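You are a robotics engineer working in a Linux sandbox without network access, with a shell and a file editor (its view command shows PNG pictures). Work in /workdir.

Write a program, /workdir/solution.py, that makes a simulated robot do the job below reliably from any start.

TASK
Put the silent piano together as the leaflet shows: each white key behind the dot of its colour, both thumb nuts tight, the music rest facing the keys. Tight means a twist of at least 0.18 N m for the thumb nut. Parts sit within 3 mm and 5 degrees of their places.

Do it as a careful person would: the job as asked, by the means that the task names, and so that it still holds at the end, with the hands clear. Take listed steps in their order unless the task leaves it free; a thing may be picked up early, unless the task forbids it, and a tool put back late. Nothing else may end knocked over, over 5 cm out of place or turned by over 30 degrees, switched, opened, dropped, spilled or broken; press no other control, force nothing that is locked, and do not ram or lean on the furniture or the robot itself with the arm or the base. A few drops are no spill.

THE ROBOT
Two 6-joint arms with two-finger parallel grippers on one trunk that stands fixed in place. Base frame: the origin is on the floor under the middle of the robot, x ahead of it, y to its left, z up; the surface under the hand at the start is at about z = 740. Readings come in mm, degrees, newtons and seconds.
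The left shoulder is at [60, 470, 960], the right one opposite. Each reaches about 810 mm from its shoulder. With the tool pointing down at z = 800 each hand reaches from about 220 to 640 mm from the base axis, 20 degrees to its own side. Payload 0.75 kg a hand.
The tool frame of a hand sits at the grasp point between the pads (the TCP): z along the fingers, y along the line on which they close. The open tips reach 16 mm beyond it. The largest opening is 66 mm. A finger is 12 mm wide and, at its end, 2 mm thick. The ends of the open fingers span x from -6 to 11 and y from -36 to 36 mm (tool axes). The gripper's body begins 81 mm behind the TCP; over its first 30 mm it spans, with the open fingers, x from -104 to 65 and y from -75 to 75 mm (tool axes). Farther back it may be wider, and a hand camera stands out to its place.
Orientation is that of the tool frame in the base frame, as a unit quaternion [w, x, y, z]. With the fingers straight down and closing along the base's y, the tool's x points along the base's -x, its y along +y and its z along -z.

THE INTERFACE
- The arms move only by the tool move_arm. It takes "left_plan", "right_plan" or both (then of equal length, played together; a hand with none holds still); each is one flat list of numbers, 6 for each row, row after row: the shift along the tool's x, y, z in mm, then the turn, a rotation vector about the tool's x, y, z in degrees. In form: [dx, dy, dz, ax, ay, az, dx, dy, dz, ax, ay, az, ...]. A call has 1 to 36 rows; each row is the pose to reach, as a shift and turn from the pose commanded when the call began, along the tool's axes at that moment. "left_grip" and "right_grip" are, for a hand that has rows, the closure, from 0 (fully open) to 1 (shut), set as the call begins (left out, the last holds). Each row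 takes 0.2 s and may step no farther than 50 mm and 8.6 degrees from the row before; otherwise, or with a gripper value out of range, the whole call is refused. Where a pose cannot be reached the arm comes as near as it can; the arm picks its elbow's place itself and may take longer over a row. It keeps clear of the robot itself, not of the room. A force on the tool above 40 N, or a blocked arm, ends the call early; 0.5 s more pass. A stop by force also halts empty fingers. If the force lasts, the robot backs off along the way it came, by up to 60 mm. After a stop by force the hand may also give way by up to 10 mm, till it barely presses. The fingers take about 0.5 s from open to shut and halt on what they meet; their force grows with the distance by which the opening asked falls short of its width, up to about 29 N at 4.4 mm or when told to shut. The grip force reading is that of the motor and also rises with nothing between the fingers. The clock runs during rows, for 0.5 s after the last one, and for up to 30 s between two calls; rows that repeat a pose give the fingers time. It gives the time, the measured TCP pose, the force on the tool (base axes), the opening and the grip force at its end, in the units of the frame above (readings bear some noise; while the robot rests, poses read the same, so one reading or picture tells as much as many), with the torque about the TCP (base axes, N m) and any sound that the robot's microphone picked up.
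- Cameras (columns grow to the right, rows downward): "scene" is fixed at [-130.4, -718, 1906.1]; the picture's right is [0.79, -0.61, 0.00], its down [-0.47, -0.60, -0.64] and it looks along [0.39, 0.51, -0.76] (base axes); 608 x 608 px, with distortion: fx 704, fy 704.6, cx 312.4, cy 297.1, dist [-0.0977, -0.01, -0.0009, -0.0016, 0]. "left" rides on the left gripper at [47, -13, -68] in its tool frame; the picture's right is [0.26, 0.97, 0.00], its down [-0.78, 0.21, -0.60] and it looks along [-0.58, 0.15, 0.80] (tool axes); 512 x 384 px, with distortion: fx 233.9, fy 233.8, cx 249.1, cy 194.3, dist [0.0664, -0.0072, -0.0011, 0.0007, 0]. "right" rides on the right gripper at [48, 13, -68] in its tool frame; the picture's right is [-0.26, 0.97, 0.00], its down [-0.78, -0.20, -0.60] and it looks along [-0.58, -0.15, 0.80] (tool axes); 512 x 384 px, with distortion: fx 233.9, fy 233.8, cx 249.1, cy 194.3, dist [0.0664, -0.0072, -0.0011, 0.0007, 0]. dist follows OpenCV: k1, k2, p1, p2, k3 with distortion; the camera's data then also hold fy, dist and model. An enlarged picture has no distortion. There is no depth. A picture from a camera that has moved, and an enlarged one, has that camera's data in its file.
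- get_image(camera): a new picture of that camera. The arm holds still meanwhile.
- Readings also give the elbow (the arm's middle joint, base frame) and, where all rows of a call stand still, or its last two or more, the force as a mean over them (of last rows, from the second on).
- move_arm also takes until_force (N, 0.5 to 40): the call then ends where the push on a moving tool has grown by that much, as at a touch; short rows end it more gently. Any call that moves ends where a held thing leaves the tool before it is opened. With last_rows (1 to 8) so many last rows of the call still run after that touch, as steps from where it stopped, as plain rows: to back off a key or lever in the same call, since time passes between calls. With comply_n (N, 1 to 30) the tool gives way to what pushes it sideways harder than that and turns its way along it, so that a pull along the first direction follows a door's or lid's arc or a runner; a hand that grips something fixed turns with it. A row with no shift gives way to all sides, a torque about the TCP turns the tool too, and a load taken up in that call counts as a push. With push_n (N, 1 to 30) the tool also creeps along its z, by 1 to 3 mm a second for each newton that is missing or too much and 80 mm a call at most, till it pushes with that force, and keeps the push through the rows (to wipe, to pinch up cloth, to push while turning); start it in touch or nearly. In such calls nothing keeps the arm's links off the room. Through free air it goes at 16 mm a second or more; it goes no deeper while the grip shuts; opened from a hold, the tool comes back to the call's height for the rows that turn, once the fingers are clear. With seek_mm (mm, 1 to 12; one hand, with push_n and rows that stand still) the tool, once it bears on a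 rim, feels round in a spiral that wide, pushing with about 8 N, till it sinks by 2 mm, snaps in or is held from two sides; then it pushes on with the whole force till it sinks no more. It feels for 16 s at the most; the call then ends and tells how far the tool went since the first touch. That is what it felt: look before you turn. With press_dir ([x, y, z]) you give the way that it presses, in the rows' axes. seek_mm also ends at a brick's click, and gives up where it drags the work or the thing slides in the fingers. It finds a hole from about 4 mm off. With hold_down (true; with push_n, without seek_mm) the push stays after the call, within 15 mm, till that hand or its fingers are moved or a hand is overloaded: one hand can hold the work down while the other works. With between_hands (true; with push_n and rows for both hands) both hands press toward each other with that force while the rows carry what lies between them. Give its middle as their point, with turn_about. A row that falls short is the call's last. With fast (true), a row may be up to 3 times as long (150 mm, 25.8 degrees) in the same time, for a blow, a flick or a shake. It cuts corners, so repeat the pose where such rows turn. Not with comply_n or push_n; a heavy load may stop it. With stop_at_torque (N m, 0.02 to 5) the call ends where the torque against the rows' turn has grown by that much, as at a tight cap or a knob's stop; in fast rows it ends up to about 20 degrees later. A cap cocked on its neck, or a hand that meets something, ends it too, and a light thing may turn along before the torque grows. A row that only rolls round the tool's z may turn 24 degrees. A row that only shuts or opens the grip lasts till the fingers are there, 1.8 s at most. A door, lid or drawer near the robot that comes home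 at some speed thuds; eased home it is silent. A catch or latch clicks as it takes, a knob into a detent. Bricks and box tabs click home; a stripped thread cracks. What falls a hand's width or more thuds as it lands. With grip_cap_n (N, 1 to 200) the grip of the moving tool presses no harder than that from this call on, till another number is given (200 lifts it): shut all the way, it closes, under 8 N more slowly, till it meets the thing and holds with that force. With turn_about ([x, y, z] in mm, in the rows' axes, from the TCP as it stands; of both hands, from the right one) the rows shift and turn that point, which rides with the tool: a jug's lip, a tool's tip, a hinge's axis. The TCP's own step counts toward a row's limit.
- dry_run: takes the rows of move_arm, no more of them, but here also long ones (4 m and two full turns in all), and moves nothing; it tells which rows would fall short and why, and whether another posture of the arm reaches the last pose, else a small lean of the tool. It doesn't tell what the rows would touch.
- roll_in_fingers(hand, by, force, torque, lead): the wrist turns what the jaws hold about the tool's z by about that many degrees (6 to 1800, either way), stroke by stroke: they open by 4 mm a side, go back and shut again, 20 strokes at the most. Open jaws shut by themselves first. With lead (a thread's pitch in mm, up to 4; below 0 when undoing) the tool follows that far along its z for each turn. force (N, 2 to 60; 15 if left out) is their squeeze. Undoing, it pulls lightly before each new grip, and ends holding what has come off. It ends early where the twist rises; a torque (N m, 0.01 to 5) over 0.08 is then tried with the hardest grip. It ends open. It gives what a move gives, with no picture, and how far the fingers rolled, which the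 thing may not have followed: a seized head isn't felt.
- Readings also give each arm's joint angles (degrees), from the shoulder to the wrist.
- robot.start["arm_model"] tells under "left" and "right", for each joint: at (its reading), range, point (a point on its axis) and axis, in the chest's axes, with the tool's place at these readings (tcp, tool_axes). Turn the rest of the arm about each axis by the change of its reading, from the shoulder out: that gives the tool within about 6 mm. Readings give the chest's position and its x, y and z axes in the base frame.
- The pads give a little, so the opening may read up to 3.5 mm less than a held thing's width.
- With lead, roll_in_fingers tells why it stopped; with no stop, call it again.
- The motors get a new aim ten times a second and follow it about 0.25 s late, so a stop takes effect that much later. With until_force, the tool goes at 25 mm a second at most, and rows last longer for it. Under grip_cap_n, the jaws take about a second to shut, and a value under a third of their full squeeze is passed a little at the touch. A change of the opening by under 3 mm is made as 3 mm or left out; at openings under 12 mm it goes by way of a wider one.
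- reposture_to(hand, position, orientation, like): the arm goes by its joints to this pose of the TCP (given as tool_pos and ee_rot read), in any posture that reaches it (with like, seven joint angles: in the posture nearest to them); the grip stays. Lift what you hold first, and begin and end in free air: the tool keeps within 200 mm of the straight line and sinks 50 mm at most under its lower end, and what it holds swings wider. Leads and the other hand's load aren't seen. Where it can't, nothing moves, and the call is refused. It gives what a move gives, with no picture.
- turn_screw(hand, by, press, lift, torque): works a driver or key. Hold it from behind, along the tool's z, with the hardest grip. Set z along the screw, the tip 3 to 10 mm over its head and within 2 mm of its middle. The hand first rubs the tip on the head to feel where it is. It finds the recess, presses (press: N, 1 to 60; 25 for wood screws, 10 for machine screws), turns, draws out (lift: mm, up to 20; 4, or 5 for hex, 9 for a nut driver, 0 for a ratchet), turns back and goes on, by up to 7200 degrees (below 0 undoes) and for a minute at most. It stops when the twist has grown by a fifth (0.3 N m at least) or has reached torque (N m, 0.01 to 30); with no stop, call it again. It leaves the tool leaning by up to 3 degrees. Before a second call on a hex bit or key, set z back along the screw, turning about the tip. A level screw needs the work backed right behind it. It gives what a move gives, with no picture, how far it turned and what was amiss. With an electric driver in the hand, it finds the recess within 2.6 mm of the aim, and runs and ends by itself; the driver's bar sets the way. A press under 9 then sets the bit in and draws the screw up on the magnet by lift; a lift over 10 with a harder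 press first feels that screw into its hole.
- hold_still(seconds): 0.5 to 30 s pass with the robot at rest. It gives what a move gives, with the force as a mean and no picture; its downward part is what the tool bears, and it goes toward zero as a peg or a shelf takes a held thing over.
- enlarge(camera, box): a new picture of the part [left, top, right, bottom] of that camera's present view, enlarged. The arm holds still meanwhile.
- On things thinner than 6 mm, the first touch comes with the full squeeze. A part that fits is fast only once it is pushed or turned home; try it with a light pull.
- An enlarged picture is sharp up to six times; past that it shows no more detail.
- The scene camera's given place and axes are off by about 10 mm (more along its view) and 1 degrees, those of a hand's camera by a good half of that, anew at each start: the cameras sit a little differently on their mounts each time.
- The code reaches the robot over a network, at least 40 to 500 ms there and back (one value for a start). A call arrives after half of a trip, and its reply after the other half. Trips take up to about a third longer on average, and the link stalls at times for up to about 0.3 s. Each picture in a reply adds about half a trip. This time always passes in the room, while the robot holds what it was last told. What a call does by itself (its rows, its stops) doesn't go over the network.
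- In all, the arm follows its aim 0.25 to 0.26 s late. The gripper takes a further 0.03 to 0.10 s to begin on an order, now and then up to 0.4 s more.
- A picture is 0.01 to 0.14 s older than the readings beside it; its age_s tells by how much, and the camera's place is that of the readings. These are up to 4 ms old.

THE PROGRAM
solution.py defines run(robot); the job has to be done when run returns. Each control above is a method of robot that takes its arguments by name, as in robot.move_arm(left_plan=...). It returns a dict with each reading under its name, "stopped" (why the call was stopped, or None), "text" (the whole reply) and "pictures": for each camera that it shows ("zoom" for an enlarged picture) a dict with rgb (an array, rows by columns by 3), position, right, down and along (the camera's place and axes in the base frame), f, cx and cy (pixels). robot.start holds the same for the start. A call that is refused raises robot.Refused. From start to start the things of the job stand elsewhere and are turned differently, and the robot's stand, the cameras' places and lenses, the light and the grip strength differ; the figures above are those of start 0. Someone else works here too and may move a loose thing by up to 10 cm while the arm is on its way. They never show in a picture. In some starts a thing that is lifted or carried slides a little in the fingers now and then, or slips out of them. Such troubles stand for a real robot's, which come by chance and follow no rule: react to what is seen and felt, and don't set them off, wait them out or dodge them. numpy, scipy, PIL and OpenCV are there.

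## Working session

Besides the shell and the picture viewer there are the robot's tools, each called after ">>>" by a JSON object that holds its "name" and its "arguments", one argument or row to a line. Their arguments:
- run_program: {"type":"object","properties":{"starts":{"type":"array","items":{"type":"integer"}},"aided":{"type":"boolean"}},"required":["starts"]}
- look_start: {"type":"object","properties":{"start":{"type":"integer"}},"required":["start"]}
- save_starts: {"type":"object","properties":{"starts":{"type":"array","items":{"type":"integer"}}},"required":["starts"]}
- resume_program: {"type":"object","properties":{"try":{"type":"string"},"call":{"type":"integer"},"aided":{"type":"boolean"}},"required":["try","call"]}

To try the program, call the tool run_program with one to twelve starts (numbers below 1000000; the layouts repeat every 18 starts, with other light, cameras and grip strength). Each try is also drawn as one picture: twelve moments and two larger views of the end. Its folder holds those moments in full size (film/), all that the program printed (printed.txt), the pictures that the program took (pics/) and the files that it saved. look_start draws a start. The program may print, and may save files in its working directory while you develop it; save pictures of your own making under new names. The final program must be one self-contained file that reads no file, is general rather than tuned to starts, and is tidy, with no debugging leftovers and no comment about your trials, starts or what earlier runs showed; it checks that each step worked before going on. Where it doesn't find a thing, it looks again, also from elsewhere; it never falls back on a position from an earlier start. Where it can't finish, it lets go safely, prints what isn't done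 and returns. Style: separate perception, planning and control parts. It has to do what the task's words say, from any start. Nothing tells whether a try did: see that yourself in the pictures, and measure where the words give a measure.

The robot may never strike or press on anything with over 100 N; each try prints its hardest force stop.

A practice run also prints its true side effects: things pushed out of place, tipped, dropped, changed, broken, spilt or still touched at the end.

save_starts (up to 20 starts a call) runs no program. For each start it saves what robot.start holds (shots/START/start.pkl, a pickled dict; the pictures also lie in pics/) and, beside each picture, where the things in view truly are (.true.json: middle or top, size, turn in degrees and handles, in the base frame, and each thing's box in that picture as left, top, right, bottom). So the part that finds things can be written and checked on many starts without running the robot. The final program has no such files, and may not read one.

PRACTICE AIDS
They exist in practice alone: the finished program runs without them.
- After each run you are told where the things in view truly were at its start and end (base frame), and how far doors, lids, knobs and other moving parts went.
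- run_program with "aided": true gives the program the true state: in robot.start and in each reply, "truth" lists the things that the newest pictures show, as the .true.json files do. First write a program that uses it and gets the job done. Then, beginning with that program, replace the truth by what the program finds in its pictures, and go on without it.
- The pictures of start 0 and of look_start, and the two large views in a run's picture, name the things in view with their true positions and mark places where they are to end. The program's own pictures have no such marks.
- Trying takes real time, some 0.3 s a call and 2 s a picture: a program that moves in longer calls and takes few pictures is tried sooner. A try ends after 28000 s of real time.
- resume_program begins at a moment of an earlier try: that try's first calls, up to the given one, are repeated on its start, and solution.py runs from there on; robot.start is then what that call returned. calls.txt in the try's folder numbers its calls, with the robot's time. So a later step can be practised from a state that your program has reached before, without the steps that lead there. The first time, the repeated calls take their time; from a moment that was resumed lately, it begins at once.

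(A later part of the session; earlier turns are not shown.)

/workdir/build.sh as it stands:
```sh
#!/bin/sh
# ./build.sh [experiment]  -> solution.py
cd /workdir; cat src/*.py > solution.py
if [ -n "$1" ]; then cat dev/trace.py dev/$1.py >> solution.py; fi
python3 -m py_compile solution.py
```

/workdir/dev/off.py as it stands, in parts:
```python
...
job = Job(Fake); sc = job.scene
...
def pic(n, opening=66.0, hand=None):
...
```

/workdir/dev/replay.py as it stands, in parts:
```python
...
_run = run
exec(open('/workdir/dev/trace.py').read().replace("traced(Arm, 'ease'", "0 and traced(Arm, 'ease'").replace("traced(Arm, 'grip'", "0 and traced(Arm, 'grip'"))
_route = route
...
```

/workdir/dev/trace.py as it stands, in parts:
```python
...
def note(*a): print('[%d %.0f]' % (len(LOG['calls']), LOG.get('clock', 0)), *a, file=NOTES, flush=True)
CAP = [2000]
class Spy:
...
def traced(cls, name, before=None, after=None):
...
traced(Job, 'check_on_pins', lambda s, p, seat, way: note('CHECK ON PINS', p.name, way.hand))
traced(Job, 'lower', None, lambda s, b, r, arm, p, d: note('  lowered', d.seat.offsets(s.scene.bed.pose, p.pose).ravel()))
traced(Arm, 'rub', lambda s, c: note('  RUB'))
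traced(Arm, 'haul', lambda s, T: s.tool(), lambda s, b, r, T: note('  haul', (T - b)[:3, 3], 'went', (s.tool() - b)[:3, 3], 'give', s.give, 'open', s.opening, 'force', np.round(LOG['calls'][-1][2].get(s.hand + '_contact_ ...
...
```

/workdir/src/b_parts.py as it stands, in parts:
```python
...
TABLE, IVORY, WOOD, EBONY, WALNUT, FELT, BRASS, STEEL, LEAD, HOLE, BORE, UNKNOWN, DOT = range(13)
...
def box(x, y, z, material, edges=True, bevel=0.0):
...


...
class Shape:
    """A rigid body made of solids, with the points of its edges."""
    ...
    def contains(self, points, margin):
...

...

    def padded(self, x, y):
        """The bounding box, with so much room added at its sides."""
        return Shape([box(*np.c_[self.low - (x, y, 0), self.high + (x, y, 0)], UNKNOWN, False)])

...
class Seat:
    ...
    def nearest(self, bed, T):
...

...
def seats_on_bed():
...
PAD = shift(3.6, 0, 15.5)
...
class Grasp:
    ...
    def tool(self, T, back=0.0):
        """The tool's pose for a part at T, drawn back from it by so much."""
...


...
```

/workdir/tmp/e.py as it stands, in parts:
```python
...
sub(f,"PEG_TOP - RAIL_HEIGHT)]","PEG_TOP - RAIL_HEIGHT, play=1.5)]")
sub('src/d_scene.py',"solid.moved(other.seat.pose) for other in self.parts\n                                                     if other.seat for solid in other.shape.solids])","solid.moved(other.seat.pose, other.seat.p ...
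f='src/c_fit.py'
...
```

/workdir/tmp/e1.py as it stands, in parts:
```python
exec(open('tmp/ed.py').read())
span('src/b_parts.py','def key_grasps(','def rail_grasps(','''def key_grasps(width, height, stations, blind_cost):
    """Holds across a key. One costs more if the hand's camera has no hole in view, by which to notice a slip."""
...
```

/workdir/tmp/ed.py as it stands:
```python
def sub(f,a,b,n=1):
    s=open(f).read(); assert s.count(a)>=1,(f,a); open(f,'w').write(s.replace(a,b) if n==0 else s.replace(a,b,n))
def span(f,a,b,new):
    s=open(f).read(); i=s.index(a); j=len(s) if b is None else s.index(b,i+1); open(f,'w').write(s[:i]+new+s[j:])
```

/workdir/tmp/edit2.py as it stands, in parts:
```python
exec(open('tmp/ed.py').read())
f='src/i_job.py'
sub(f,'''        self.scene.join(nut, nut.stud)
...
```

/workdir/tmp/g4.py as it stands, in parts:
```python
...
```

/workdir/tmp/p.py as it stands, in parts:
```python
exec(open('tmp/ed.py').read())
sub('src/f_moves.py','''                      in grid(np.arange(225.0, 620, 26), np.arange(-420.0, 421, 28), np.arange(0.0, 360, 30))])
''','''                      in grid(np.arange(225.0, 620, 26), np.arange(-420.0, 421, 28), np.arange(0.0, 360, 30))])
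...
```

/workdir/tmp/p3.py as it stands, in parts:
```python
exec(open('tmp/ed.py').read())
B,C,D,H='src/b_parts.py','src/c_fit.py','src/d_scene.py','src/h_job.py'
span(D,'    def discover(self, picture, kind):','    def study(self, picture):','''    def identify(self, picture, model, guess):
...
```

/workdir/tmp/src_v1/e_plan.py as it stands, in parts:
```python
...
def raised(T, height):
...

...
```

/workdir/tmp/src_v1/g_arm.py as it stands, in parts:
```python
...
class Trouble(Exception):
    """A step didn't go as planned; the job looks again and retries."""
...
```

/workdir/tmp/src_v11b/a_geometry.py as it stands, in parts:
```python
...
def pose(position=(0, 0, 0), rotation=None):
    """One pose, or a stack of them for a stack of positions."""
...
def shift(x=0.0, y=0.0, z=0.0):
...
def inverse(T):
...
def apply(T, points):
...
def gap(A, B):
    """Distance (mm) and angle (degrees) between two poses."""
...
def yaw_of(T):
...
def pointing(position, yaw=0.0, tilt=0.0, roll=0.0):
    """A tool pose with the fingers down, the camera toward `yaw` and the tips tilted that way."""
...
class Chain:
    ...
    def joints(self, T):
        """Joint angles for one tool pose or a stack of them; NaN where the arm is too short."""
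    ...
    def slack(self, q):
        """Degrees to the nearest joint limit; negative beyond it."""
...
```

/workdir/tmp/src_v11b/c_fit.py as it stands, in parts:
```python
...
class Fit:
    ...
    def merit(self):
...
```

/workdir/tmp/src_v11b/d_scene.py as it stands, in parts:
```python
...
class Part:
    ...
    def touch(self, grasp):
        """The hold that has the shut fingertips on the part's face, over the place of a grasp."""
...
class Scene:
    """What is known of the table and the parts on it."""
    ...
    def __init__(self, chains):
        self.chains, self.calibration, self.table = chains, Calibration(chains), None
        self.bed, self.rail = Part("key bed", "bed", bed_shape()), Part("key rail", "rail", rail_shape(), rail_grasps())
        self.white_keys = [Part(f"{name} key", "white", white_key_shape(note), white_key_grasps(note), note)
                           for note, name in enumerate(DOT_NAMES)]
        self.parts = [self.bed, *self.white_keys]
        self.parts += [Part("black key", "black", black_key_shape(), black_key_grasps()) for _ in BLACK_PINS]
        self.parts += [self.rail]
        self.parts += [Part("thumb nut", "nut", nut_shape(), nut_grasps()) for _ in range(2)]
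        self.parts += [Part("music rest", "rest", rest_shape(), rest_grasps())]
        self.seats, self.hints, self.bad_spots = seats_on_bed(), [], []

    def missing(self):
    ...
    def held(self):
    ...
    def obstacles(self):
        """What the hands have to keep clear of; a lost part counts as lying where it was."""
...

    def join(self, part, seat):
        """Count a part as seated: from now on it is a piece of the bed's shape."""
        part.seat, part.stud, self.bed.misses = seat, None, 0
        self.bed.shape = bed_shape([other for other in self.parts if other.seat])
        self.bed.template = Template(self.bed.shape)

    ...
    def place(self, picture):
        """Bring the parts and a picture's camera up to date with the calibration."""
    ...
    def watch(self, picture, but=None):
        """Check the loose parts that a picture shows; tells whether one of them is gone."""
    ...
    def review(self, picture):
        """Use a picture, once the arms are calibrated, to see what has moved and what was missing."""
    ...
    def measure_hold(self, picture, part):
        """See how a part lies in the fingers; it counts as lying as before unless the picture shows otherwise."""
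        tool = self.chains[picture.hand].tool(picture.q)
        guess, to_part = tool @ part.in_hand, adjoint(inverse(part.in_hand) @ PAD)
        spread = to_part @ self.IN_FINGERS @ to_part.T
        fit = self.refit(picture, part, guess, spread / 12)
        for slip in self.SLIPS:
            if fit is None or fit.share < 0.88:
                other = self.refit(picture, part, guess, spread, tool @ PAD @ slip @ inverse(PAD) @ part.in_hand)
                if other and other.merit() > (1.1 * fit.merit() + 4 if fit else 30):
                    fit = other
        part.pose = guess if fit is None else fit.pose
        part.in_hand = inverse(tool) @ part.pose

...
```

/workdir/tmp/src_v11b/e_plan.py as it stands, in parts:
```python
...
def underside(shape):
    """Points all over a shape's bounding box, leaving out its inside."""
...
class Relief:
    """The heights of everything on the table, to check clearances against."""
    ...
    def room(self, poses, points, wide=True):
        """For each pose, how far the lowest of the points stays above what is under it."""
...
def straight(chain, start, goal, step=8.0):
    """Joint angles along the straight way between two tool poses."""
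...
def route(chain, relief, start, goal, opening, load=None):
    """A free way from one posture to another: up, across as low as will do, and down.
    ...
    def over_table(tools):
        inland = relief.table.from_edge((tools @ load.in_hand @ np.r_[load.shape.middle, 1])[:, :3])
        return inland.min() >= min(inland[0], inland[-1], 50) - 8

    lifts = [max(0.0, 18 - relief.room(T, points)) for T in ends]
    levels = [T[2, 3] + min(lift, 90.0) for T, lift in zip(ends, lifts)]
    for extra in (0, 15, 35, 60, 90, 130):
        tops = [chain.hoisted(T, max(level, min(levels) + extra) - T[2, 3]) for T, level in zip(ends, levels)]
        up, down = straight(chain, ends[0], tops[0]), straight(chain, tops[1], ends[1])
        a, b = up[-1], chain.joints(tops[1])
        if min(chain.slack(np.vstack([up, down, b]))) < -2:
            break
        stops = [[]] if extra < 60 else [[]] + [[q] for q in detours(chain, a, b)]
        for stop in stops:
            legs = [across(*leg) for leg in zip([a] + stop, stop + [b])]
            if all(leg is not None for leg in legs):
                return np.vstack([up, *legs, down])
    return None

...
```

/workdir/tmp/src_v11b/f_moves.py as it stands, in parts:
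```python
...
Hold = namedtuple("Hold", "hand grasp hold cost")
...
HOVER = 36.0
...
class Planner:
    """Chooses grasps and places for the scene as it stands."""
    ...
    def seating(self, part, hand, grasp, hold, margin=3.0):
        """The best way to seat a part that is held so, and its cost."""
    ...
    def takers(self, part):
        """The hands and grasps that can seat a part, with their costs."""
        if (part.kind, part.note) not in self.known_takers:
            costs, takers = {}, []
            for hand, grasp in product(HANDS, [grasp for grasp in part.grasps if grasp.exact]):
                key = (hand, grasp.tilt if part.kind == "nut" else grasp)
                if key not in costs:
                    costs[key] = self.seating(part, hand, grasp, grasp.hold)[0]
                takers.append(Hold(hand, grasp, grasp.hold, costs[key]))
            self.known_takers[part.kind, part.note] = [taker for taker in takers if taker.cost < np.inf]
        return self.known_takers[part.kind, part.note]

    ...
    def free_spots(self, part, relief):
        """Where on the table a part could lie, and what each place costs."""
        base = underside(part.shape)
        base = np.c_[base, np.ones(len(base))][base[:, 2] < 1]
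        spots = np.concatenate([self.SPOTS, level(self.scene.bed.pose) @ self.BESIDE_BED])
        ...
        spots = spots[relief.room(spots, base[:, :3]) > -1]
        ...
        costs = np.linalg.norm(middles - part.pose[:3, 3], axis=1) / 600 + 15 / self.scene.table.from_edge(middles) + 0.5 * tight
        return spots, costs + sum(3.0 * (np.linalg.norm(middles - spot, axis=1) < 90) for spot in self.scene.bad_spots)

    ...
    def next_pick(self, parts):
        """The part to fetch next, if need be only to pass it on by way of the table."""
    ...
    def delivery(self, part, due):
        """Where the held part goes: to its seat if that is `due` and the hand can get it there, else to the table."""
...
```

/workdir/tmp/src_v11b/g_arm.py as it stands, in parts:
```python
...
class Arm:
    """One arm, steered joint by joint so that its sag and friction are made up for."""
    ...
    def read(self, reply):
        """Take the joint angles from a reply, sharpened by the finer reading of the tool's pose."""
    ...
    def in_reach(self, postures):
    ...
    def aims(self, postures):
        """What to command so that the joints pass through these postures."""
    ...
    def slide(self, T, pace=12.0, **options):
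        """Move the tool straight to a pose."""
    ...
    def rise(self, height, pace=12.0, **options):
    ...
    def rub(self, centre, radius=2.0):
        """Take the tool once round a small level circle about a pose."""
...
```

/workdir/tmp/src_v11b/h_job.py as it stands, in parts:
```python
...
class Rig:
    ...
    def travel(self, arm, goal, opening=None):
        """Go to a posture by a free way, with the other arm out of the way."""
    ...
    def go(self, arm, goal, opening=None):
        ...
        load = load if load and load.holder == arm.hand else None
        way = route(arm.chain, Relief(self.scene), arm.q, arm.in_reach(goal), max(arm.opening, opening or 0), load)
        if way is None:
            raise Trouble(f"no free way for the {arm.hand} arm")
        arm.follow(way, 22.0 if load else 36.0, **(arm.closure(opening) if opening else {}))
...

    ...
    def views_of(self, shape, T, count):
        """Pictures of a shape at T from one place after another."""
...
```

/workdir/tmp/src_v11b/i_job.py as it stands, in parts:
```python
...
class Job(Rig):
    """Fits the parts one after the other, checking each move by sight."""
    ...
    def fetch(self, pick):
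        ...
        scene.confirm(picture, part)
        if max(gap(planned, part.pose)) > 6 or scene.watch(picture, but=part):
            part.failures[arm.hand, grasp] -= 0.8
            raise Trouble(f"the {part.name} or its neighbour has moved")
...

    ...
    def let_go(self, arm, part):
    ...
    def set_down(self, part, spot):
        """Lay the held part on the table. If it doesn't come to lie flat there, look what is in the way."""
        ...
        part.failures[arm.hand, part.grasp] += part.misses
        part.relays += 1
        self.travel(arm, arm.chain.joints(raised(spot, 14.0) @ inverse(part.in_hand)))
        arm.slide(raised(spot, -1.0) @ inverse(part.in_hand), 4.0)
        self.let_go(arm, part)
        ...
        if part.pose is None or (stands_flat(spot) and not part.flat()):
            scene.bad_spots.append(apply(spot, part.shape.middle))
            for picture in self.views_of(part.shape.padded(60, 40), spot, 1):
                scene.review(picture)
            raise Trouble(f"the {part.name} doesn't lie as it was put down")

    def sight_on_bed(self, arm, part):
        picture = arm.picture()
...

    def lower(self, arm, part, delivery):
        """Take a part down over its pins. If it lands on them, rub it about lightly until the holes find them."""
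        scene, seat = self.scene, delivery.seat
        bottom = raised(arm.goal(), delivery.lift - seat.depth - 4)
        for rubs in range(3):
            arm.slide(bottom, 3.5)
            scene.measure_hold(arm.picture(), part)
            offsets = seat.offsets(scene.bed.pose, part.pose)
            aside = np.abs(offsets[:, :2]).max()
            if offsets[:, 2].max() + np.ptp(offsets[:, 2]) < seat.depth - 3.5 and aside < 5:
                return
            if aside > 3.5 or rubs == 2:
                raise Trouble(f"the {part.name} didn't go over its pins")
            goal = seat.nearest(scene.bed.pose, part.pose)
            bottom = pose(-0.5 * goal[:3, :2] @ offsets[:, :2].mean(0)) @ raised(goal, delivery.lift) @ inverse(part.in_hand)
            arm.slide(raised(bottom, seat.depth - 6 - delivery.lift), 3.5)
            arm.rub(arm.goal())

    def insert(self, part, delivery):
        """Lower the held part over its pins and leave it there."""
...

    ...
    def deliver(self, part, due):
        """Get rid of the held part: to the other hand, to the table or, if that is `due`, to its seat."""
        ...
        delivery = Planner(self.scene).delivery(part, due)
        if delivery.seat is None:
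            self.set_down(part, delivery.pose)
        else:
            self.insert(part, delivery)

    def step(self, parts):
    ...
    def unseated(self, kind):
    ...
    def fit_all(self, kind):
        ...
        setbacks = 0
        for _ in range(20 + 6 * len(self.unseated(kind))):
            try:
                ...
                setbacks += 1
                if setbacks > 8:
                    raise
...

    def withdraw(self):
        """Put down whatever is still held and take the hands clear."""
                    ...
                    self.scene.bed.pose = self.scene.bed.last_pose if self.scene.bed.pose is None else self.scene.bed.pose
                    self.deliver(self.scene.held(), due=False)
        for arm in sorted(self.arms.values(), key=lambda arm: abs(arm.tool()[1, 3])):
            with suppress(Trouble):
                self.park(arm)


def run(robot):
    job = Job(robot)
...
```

View /workdir/tmp/v.png

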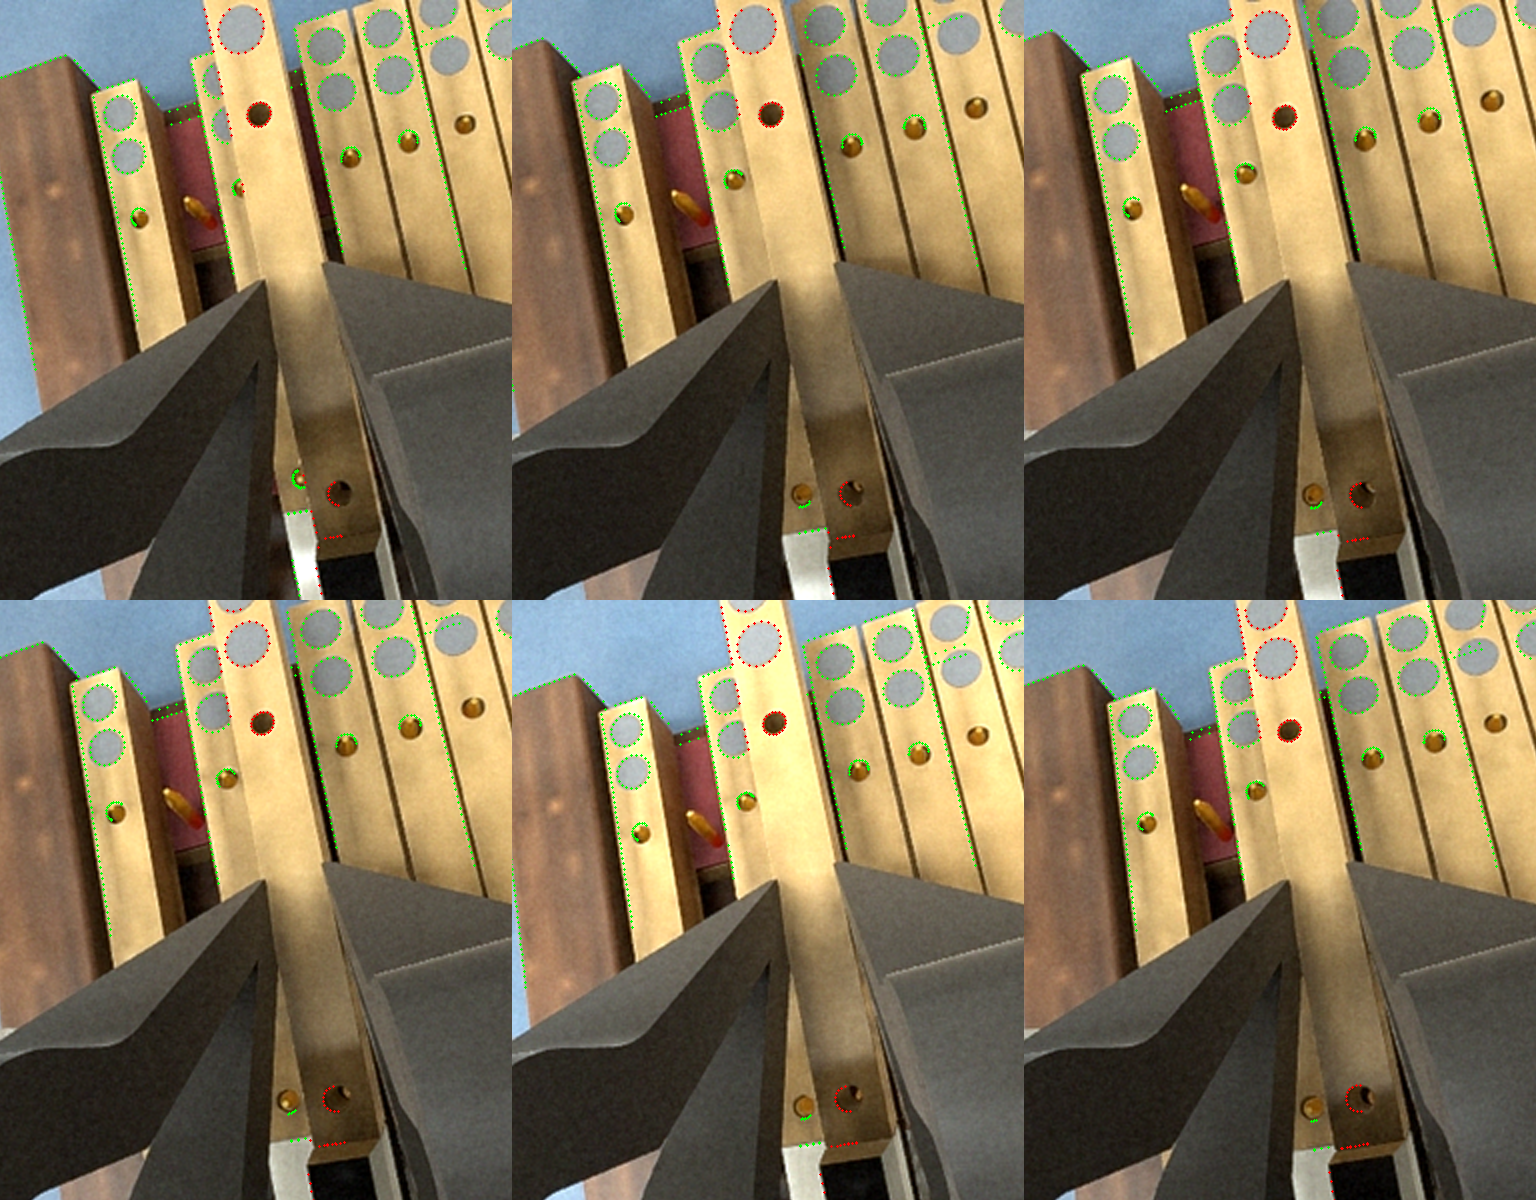

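```bash
cd /workdir; cat > tmp/e2.py <<'E'
exec(open('tmp/ed.py').read())
# in-hand fit
sub('src/d_scene.py',"if other and other.merit() > (1.1 * fit.merit() + 4 if fit else 30):","if other and other.pinned and other.merit() > (1.1 * fit.merit() + 4 if fit else 30):")
sub('src/d_scene.py',"        self.seats, self.hints, self.bad_spots = seats_on_bed(), [], []\n","        self.seats, self.hints, self.bad_spots, self.misfits = seats_on_bed(), [], [], Counter()\n")
sub('src/d_scene.py','''    def join(self, part, seat):''','''    def berths(self):
        """Room to be left, if possible, around what stands tall and tips over at a touch."""
        return [(part.shape.padded(22, 22, 25), T) for part, T in self.obstacles() if part.kind == "rest"]

    def join(self, part, seat):''')
sub('src/b_parts.py','''    def padded(self, x, y):
        """The bounding box, with so much room added at its sides."""
        return Shape([box(*np.c_[self.low - (x, y, 0), self.high + (x, y, 0)], UNKNOWN, False)])''','''    def padded(self, x, y, z=0):
        """The bounding box, with so much room added at its sides and on top."""
        return Shape([box(*np.c_[self.low - (x, y, 0), self.high + (x, y, z)], UNKNOWN, False)])''')
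# routes
sub('src/e_plan.py','''        up, down = straight(chain, ends[0], tops[0]), straight(chain, tops[1], ends[1])
        a, b = up[-1], chain.joints(tops[1])
''','''        up = np.clip(straight(chain, ends[0], tops[0]), chain.LOW - 1, chain.HIGH + 1)
        a, b, down = up[-1], chain.joints(tops[1]), straight(chain, tops[1], ends[1])
''')
sub('src/h_job.py','''        way = route(arm.chain, Relief(self.scene), arm.q, arm.in_reach(goal), max(arm.opening, opening or 0), load)
        if way is None:
''','''        ways = (route(arm.chain, Relief(self.scene, reserved=reserved), arm.q, arm.in_reach(goal), max(arm.opening, opening or 0), load)
                for reserved in (self.scene.berths(), ()))
        way = next((way for way in ways if way is not None), None)
        if way is None:
''')
# planner
sub('src/f_moves.py',"takers.append(Hold(hand, grasp, grasp.hold, costs[key]))","takers.append(Hold(hand, grasp, grasp.hold, costs[key] + self.scene.misfits[hand, grasp]))")
sub('src/f_moves.py','''        return spots, costs + sum(3.0''','''        for shape, T in self.scene.berths() if part.kind != "rest" else ():
            costs += shape.contains((base @ np.swapaxes(inverse(T) @ spots, 1, 2))[..., :3], 15).any(1)
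        return spots, costs + sum(3.0''')
# job
sub('src/i_job.py','''        if max(gap(planned, part.pose)) > 6 or scene.watch(picture, but=part):
''','''        within_reach = arm.chain.slack(arm.chain.joints(grasp.tool(part.pose))) > 0
        if max(gap(planned, part.pose)) > 6 or not within_reach or scene.watch(picture, but=part):
''')
span('src/i_job.py','    def lower(self','    def insert(self','''    def lower(self, arm, part, delivery):
        """Take a part down over its pins. While it lands on something, it is pressed only lightly and rubbed toward its place."""
        bed, seat = self.scene.bed, delivery.seat
        height, correction = max(seat.depth - 8, delivery.lift), np.zeros(3)
        arm.slide(raised(arm.goal(), height - seat.depth - 4), 3.5)
        for rubs in range(5):
            self.sight_on_bed(arm, part)
            goal, offsets = seat.nearest(bed.pose, part.pose), seat.offsets(bed.pose, part.pose)
            aside = np.abs(offsets[:, :2]).max()
            if offsets[:, 2].max() + np.ptp(offsets[:, 2]) < seat.depth - 3.5 and aside < 5:
                return arm.slide(pose(-correction) @ raised(arm.goal(), delivery.lift - height), 3.5)
            if aside > 4.5 or rubs == 4:
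                raise Trouble(f"the {part.name} didn't go over its pins")
            height = max(height - 1, delivery.lift)
            correction -= goal[:3, :2] @ np.clip(offsets[:, :2].mean(0), -1.5, 1.5)
            arm.slide(pose(correction) @ raised(goal, height) @ inverse(part.in_hand), 3.5)
            arm.rub(arm.goal(), 2.0 + 0.4 * rubs)

''')
sub('src/i_job.py','''        part.relays += 1
        self.travel(arm, arm.chain.joints(raised(spot, 14.0)''','''        part.relays += 1
        scene.bad_spots.append(apply(spot, part.shape.middle))
        self.travel(arm, arm.chain.joints(raised(spot, 14.0)''')
sub('src/i_job.py','''            scene.bad_spots.append(apply(spot, part.shape.middle))
            for picture in self.views_of(part.shape.padded(60, 40), spot, 1):
                scene.review(picture)
            raise Trouble(f"the {part.name} doesn't lie as it was put down")
''','''            for picture in self.views_of(part.shape.padded(60, 40), spot, 1):
                scene.review(picture)
            raise Trouble(f"the {part.name} doesn't lie as it was put down")
        scene.bad_spots.pop()
''')
sub('src/i_job.py','''        if delivery.seat is None:
            self.set_down(part, delivery.pose)
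        else:
            self.insert(part, delivery)
''','''        if delivery.seat is not None:
            return self.insert(part, delivery)
        for grasp in part.grasps:
            self.scene.misfits[part.holder, grasp] += 0.5 * part.misses / (1 + gap(grasp.hold, part.grasp.hold)[0] / 30)
        self.set_down(part, delivery.pose)
''')
sub('src/i_job.py','''        for _ in range(20 + 6 * len(self.unseated(kind))):''','''        for _ in range(36 + 6 * len(self.unseated(kind))):''')
sub('src/i_job.py','''                if setbacks > 8:''','''                if setbacks > 16:''')
sub('src/i_job.py','''                    self.deliver(self.scene.held(), due=False)
''','''                    self.deliver(self.scene.held(), due=False)
        if (part := self.scene.held()) is not None:
            arm = self.arms[part.holder]
            with suppress(Trouble):
                arm.rise(-Relief(self.scene).room(arm.tool() @ part.in_hand, underside(part.shape), wide=False), 4.0)
                self.let_go(arm, part)
''')
E
python3 tmp/e2.py && ./build.sh && python3 tmp/g4.py && python3 tmp/g8.py; grep -n "def rub" -A3 src/g_arm.py
```

```text
401 [0. 0. 0. 0. 0. 0.] 32 0.42  [537.3   51.83 740.  ]
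403 [0. 0. 0. 0. 0. 0.] 0 0.00 [-0.36 -2.09 29.69 -0.33 -2.09 29.84] [537.33  51.98 740.45]
408 [0. 0. 0. 0. 0. 0.] 0 0.00 [-2.87 -0.82 11.77 -3.99 -0.89  8.86] [537.28  51.69 740.48]
410 [0. 0. 0. 0. 0. 0.] 0 0.00 [-4.69 -0.75  3.29 -5.96 -0.8   0.86] [537.2   51.67 740.32]
414 [ 0.  0.  0. -0.  0.  0.] 1 0.02 [-11.4    0.26  -0.62 -14.19  -0.07  -7.03] [537.56  51.83 740.61]
443 [ 0. -0.  0.  0. -0.  0.] 6 0.06  [537.56  51.83 740.61]
445 [ 0. -0.  0.  0. -0.  0.] 0 0.00 [-4.87 -3.39 27.17 -5.37 -3.4  26.13] [537.2   52.08 740.77]
449 [ 0. -0.  0.  0. -0.  0.] 0 0.00 [-0.1  -0.45 17.5  -0.05 -0.45 16.9 ] [537.01  51.61 740.48]
455 [ 0. -0. -0.  0. -0.  0.] 0 0.00 [-2.22  0.47 15.85 -2.77  0.38 12.24] [537.19  51.79 740.46]
458 [ 0. -0. -0.  0.  0.  0.] 0 0.00 [-5.55 -2.06  8.95 -7.68 -2.47  1.43] [537.25  51.69 740.52]
460 [-0. -0. -0.  0.  0.  0.] 0 0.00 [ -7.78  -2.06   0.68 -10.03  -2.46  -6.69] [537.43  51.58 740.48]
[  15.   39.   86.   -6.   45. -161.] [ 571. -346.  769.] 23 29 28
[  15.   36.   86.   -6.   48. -161.] [ 571. -346.  797.] 23 53 51
[  15.   36.   85.   -5.   50. -150.] [ 570. -347.  803.] 27 60 58
[  15.   36.   85.   -4.   51. -134.] [ 567. -347.  802.] 41 61 54
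[  15.   36.   85.   -3.   51. -119.] [ 565. -347.  802.] 60 70 51
[  15.   36.   85.   -2.   52. -103.] [ 562. -347.  801.] 86 64 33
[ 14.  36.  85.  -1.  53. -87.] [ 559. -347.  801.] 116 60 37
[ 14.  36.  85.   0.  53. -72.] [ 556. -346.  800.] 123 63 42
[ 14.  36.  85.   1.  54. -56.] [ 552. -345.  800.] 113 61 52
[ 14.  36.  84.   2.  55. -41.] [ 550. -344.  800.] 93 68 68
[ 14.  36.  84.   4.  55. -25.] [ 547. -342.  800.] 70 70 70
[13. 36. 84.  5. 56. -9.] [ 544. -340.  800.] 52 66 66
[13. 37. 84.  6. 57.  6.] [ 542. -338.  800.] 45 70 70
[13. 37. 84.  7. 58. 22.] [ 541. -335.  800.] 48 67 67
[13. 37. 84.  8. 58. 37.] [ 539. -333.  801.] 63 68 68
[12. 37. 83.  9. 59. 53.] [ 538. -331.  802.] 73 76 74
[12. 37. 83. 10. 60. 69.] [ 537. -329.  802.] 87 66 64
[12. 37. 83. 11. 60. 84.] [ 536. -327.  803.] 105 65 46
[12. 38. 83. 12. 60. 96.] [ 536. -326.  796.] 103 61 35
[12. 41. 84. 13. 56. 95.] [ 536. -326.  768.] 103 40 21
179:    def rub(self, centre, radius=2.0):
180-        """Take the tool once round a small level circle about a pose."""
181-        self.sweep([shift(radius * np.cos(a), radius * np.sin(a)) @ centre for a in np.linspace(0, 2 * np.pi, 11)] + [centre])
182-
```

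```bash
cd /workdir; python3 - <<'E'
exec(open('tmp/ed.py').read())
sub('src/i_job.py',"max(seat.depth - 8, delivery.lift), np.zeros(3)","max(min(seat.depth - 8, seat.depth / 2), delivery.lift), np.zeros(3)")
E
cat > tmp/h3.py <<'E'
import sys,time
RUN='019_start'+sys.argv[1]; exec(open('/workdir/dev/off.py').read())
def gd(g):
    tip=(g.hold@PAD)[:3,3]; return '%.0f/%d%s'%(tip[1],g.tilt,'' if g.hold[1,0]>0 else 'r')
out=[]; print(RUN,'bed',sc.bed.pose[:2,3].round(),round(yaw_of(sc.bed.pose)),'rest',sc.parts[-1].pose[:2,3].round())
Q={h:a.chain.joints(pointing((300,a.side*470,960),180)) for h,a in job.arms.items()}
def go(h,T,op,load=None):
    ch=sc.chains[h]; q=ch.joints(T); w=[route(ch,Relief(sc,reserved=r),Q[h],q,op,load) for r in (sc.berths(),())]; Q[h]=q
    top=[None if x is None else max(ch.tool(y)[2,3] for y in x) for x in w]
    if w[0] is None: out.append('[FALLBACK%s]'%('' if w[1] is not None else ' NONE'))
    elif w[1] is not None and top[0]>top[1]+5: out.append('[+%.0f]'%(top[0]-top[1]))
t=time.time()
for kind in ('white','black','rail'):
    for _ in range(25):
        parts=[p for p in sc.parts if p.kind==kind and p.seat is None and p.pose is not None]
        if not parts: break
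        pl=Planner(sc); pk=pl.next_pick(parts); part=pk.part
        go(pk.hand,pk.grasp.tool(part.pose,HOVER),24); Q[pk.hand]=sc.chains[pk.hand].joints(pk.grasp.tool(part.pose,16)); part.holder,part.in_hand=pk.hand,inverse(pk.grasp.hold)
        if pk.spot is not None:
            go(pk.hand,raised(pk.spot,14)@pk.grasp.hold,12,part); part.holder=None
            part.pose=pk.spot; part.relays+=1; out.append('(%s%s>)'%(part.name[:3],pk.hand[0])); continue
        c,d=pl.seating(part,pk.hand,pk.grasp,pk.grasp.hold); q=sc.chains[pk.hand].joints(d.pose@pk.grasp.hold)
        go(pk.hand,raised(d.pose,36)@pk.grasp.hold,12,part); part.holder=None
        out.append('%s:%s%s'%(part.name[:3],pk.hand[0],gd(pk.grasp))); sc.join(part,d.seat); part.pose=d.pose
print(' '.join(out), '%.0fs'%(time.time()-t))
E
for n in 58 59 61; do python3 tmp/h3.py $n; done > tmp/o1.txt 2>&1 & for n in 62 63 57; do python3 tmp/h3.py $n; done; wait; cat tmp/o1.txt
```

```text
019_start62 bed [461. -91.] -91 rest [ 302. -513.]
gre:r38/22 red:l-20/22 blu:r-20/12 (yell>) yel:r38/22 (oral>) ora:r28/22 (pinl>) pin:r-20/30 (purl>) pur:r38/22 (teal>) tea:r38/22 bla:r38/12 bla:r38/12 bla:r38/-12r (blar>) bla:r38/22 (blar>) bla:r38/30 (keyl>) key:r0/12r 18s
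019_start63 bed [ 529. -147.] -86 rest [ 350. -487.]
blu:r38/22 [+10] gre:r38/22 ora:r28/38 (pinl>) pin:r-20/22 (yell>) yel:r38/22 (purl>) pur:r38/22 (redl>) red:r-20/22 (teal>) tea:r38/22 [+6] [+23] bla:r38/12 bla:r38/22 [+9] bla:r38/22 [+9] bla:r38/22 (blar>) bla:r38/30 (keyl>) key:r0/22 16s
019_start57 bed [364. -44.] -86 rest [ 253. -451.]
ora:l38/22 blu:r38/22 yel:l38/22 gre:r38/12 red:l-20/12 (teal>) tea:l38/38 (pinl>) (purl>) pur:r38/22r pin:r-100/-25r bla:r38/12 bla:r38/0 bla:r38/12r bla:r38/-12r (blar>) bla:r38/22 (keyl>) key:l0/22 17s
019_start58 bed [ 509. -147.] -86 rest [ 372. -576.]
blu:r38/22 gre:r38/22 ora:r-52/38 (pinl>) pin:r-20/22 (yell>) yel:r38/30 (purl>) pur:r38/30 (redl>) red:r-20/22 (teal>) tea:r38/30 bla:r38/22 bla:r38/22 bla:r54/22 bla:r38/-12r (blar>) bla:r28/22 key:r0/38 16s
019_start59 bed [501. -89.] -93 rest [ 339. -447.]
gre:r28/22 blu:r-20/22 red:l-52/22 (oral>) ora:r-20/22 (pinl>) pin:r-20/22 (yell>) yel:r38/30 (purl>) pur:r38/22 (teal>) tea:r38/22 bla:r38/22 bla:r54/30 bla:r28/22 (blar>) bla:r38/38 bla:r-36/22 (keyl>) key:r0/22 20s
019_start61 bed [537.  52.] -87 rest [ 398. -277.]
ora:l28/22 yel:l28/22 tea:l-20/30 blu:r-52/38 [+43] [+10] (grer>) gre:l38/38 (redl>) red:l-20/22 pur:l-52/38 (pinl>) pin:r-20/30 [+33] [+28] bla:r-36/38 (blar>) bla:l38/22 (blar>) bla:l38/30 [+25] [+27] (blar>) [+60] [+23] bla:r-52/38 [+95] (blar>) bla:l28/38 key:l0/38r 19s
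```

```bash
cd /workdir; sed -i "s/traced(Arm, 'rub', lambda s, c: note('  RUB'))/traced(Arm, 'rub', lambda s, *a: note('  RUB'))/; s/^CAP = \[2000\]/CAP = [2300]/" dev/trace.py; python3 - <<'E'
exec(open('/workdir/tmp/ed.py').read())
sub('/workdir/dev/trace.py',"traced(Job, 'lower', None, lambda s, b, r, arm, p, d: note('  lowered', d.seat.offsets(s.scene.bed.pose, p.pose).ravel()))","traced(Job, 'lower', lambda s, *a: note('  LOWER'), lambda s, b, r, arm, p, d: note('  lowered', d.seat.offsets(s.scene.bed.pose, arm.tool() @ p.in_hand).ravel()))")
E
./build.sh; cp solution.py tmp/solution_v12.py; rm -rf tmp/src_v12; cp -r src tmp/src_v12; ./build.sh e9; python3 -c "
import solution; print('ok')"; rm -f notes.txt; sync
```

```text
ok
```

```bash
cd /workdir; cat > tmp/h4.py <<'E'
RUN='019_start62'; exec(open('/workdir/dev/off.py').read())
arm=job.arms['right']; pic(485,11.0,'right')
log=[]
def play(self,aims,**o): self.q=self.wanted; self.aim=aims[-1]; log.append(len(aims))
def anchor(self): self.aim=self.nominal.tool(self.q); self.wanted=self.since=self.q
Arm.play,Arm.anchor=play,anchor; Arm.picture=lambda s:None
key=next(p for p in sc.parts if p.kind=='black'); g=key.grasps[59+0]; g=next(g for g in key.grasps if g.exact and g.tilt==12 and abs(apply(g.hold@PAD,(0,0,0))[1]-38)<1 and g.hold[1,0]>0)
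key.last_pose=key.pose; key.holder,key.grasp,key.in_hand='right',g,inverse(g.hold); key.pose=arm.tool()@key.in_hand
block=[3]
def sight(self,arm,part):
    part.pose=arm.tool()@part.in_hand
    if block[0] and seat.offsets(sc.bed.pose,part.pose)[:,2].max()<15: block[0]-=1; part.pose=shift(1,1,0)@raised(part.pose,15-seat.offsets(sc.bed.pose,part.pose)[:,2].max())
    print('  sight',seat.offsets(sc.bed.pose,part.pose).ravel())
Job.sight_on_bed=sight; Job.settle=lambda *a:None; Scene.confirm=lambda *a:None
d=Planner(sc).delivery(key,True); seat=d.seat; lg=Job.let_go
def let_go(self,arm,part): print('let go at',seat.offsets(sc.bed.pose,arm.tool()@part.in_hand).ravel(),(arm.tool()@part.in_hand)[:3,3]); lg(self,arm,part)
Job.let_go=let_go
job.deliver(key,True); print(log, d.lift)
key.holder='right'; key.misses=3; job.deliver(key,True); print(sorted(sc.misfits.values())[::30], sc.bad_spots)
key.holder='right'; arm.opening=11; route=lambda *a:None; job.withdraw(); print(sc.held())
E
python3 tmp/h4.py
```

```text
  sight [-0. -0. 36. -0. -0. 36.]
  sight [ 0. -0. 22.  0. -0. 22.]
  sight [-1.02  0.98 15.   -1.02  0.98 15.  ]
  sight [-0.  0. 15. -0.  0. 15.]
  sight [-0.  0. 15. -0.  0. 15.]
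  sight [ 1.02 -0.98  6.    1.02 -0.98  6.  ]
let go at [-0. -0. -0. -0. -0. -0.] [ 480.74 -114.9   763.5 ]
[14, 22, 10, 4, 1, 12, 1, 12, 1, 12, 2, 1, 5] 0.0
let go at [ 248.34   35.95  -24.5   250.04 -112.03  -24.5 ] [ 511. -364.  739.]
[np.float64(0.30893306724671116), np.float64(0.34891423404999555), np.float64(0.37063358730611995), np.float64(0.4161404369847694), np.float64(0.4401955130750273), np.float64(0.46120109236543094), np.float64(0.48475279896523393), np.float64(0.5139757696644347), np.float64(0.5452476638174137), np.float64(0.6348144117381854), np.float64(0.6978145786059133), np.float64(0.773718370090857), np.float64(0.834034757327999), np.float64(1.0161671856577916), np.float64(1.3204815130032865)] []
let go at [ 248.34   35.95  -23.5   250.04 -112.03  -23.5 ] [ 511. -364.  740.]
None
```

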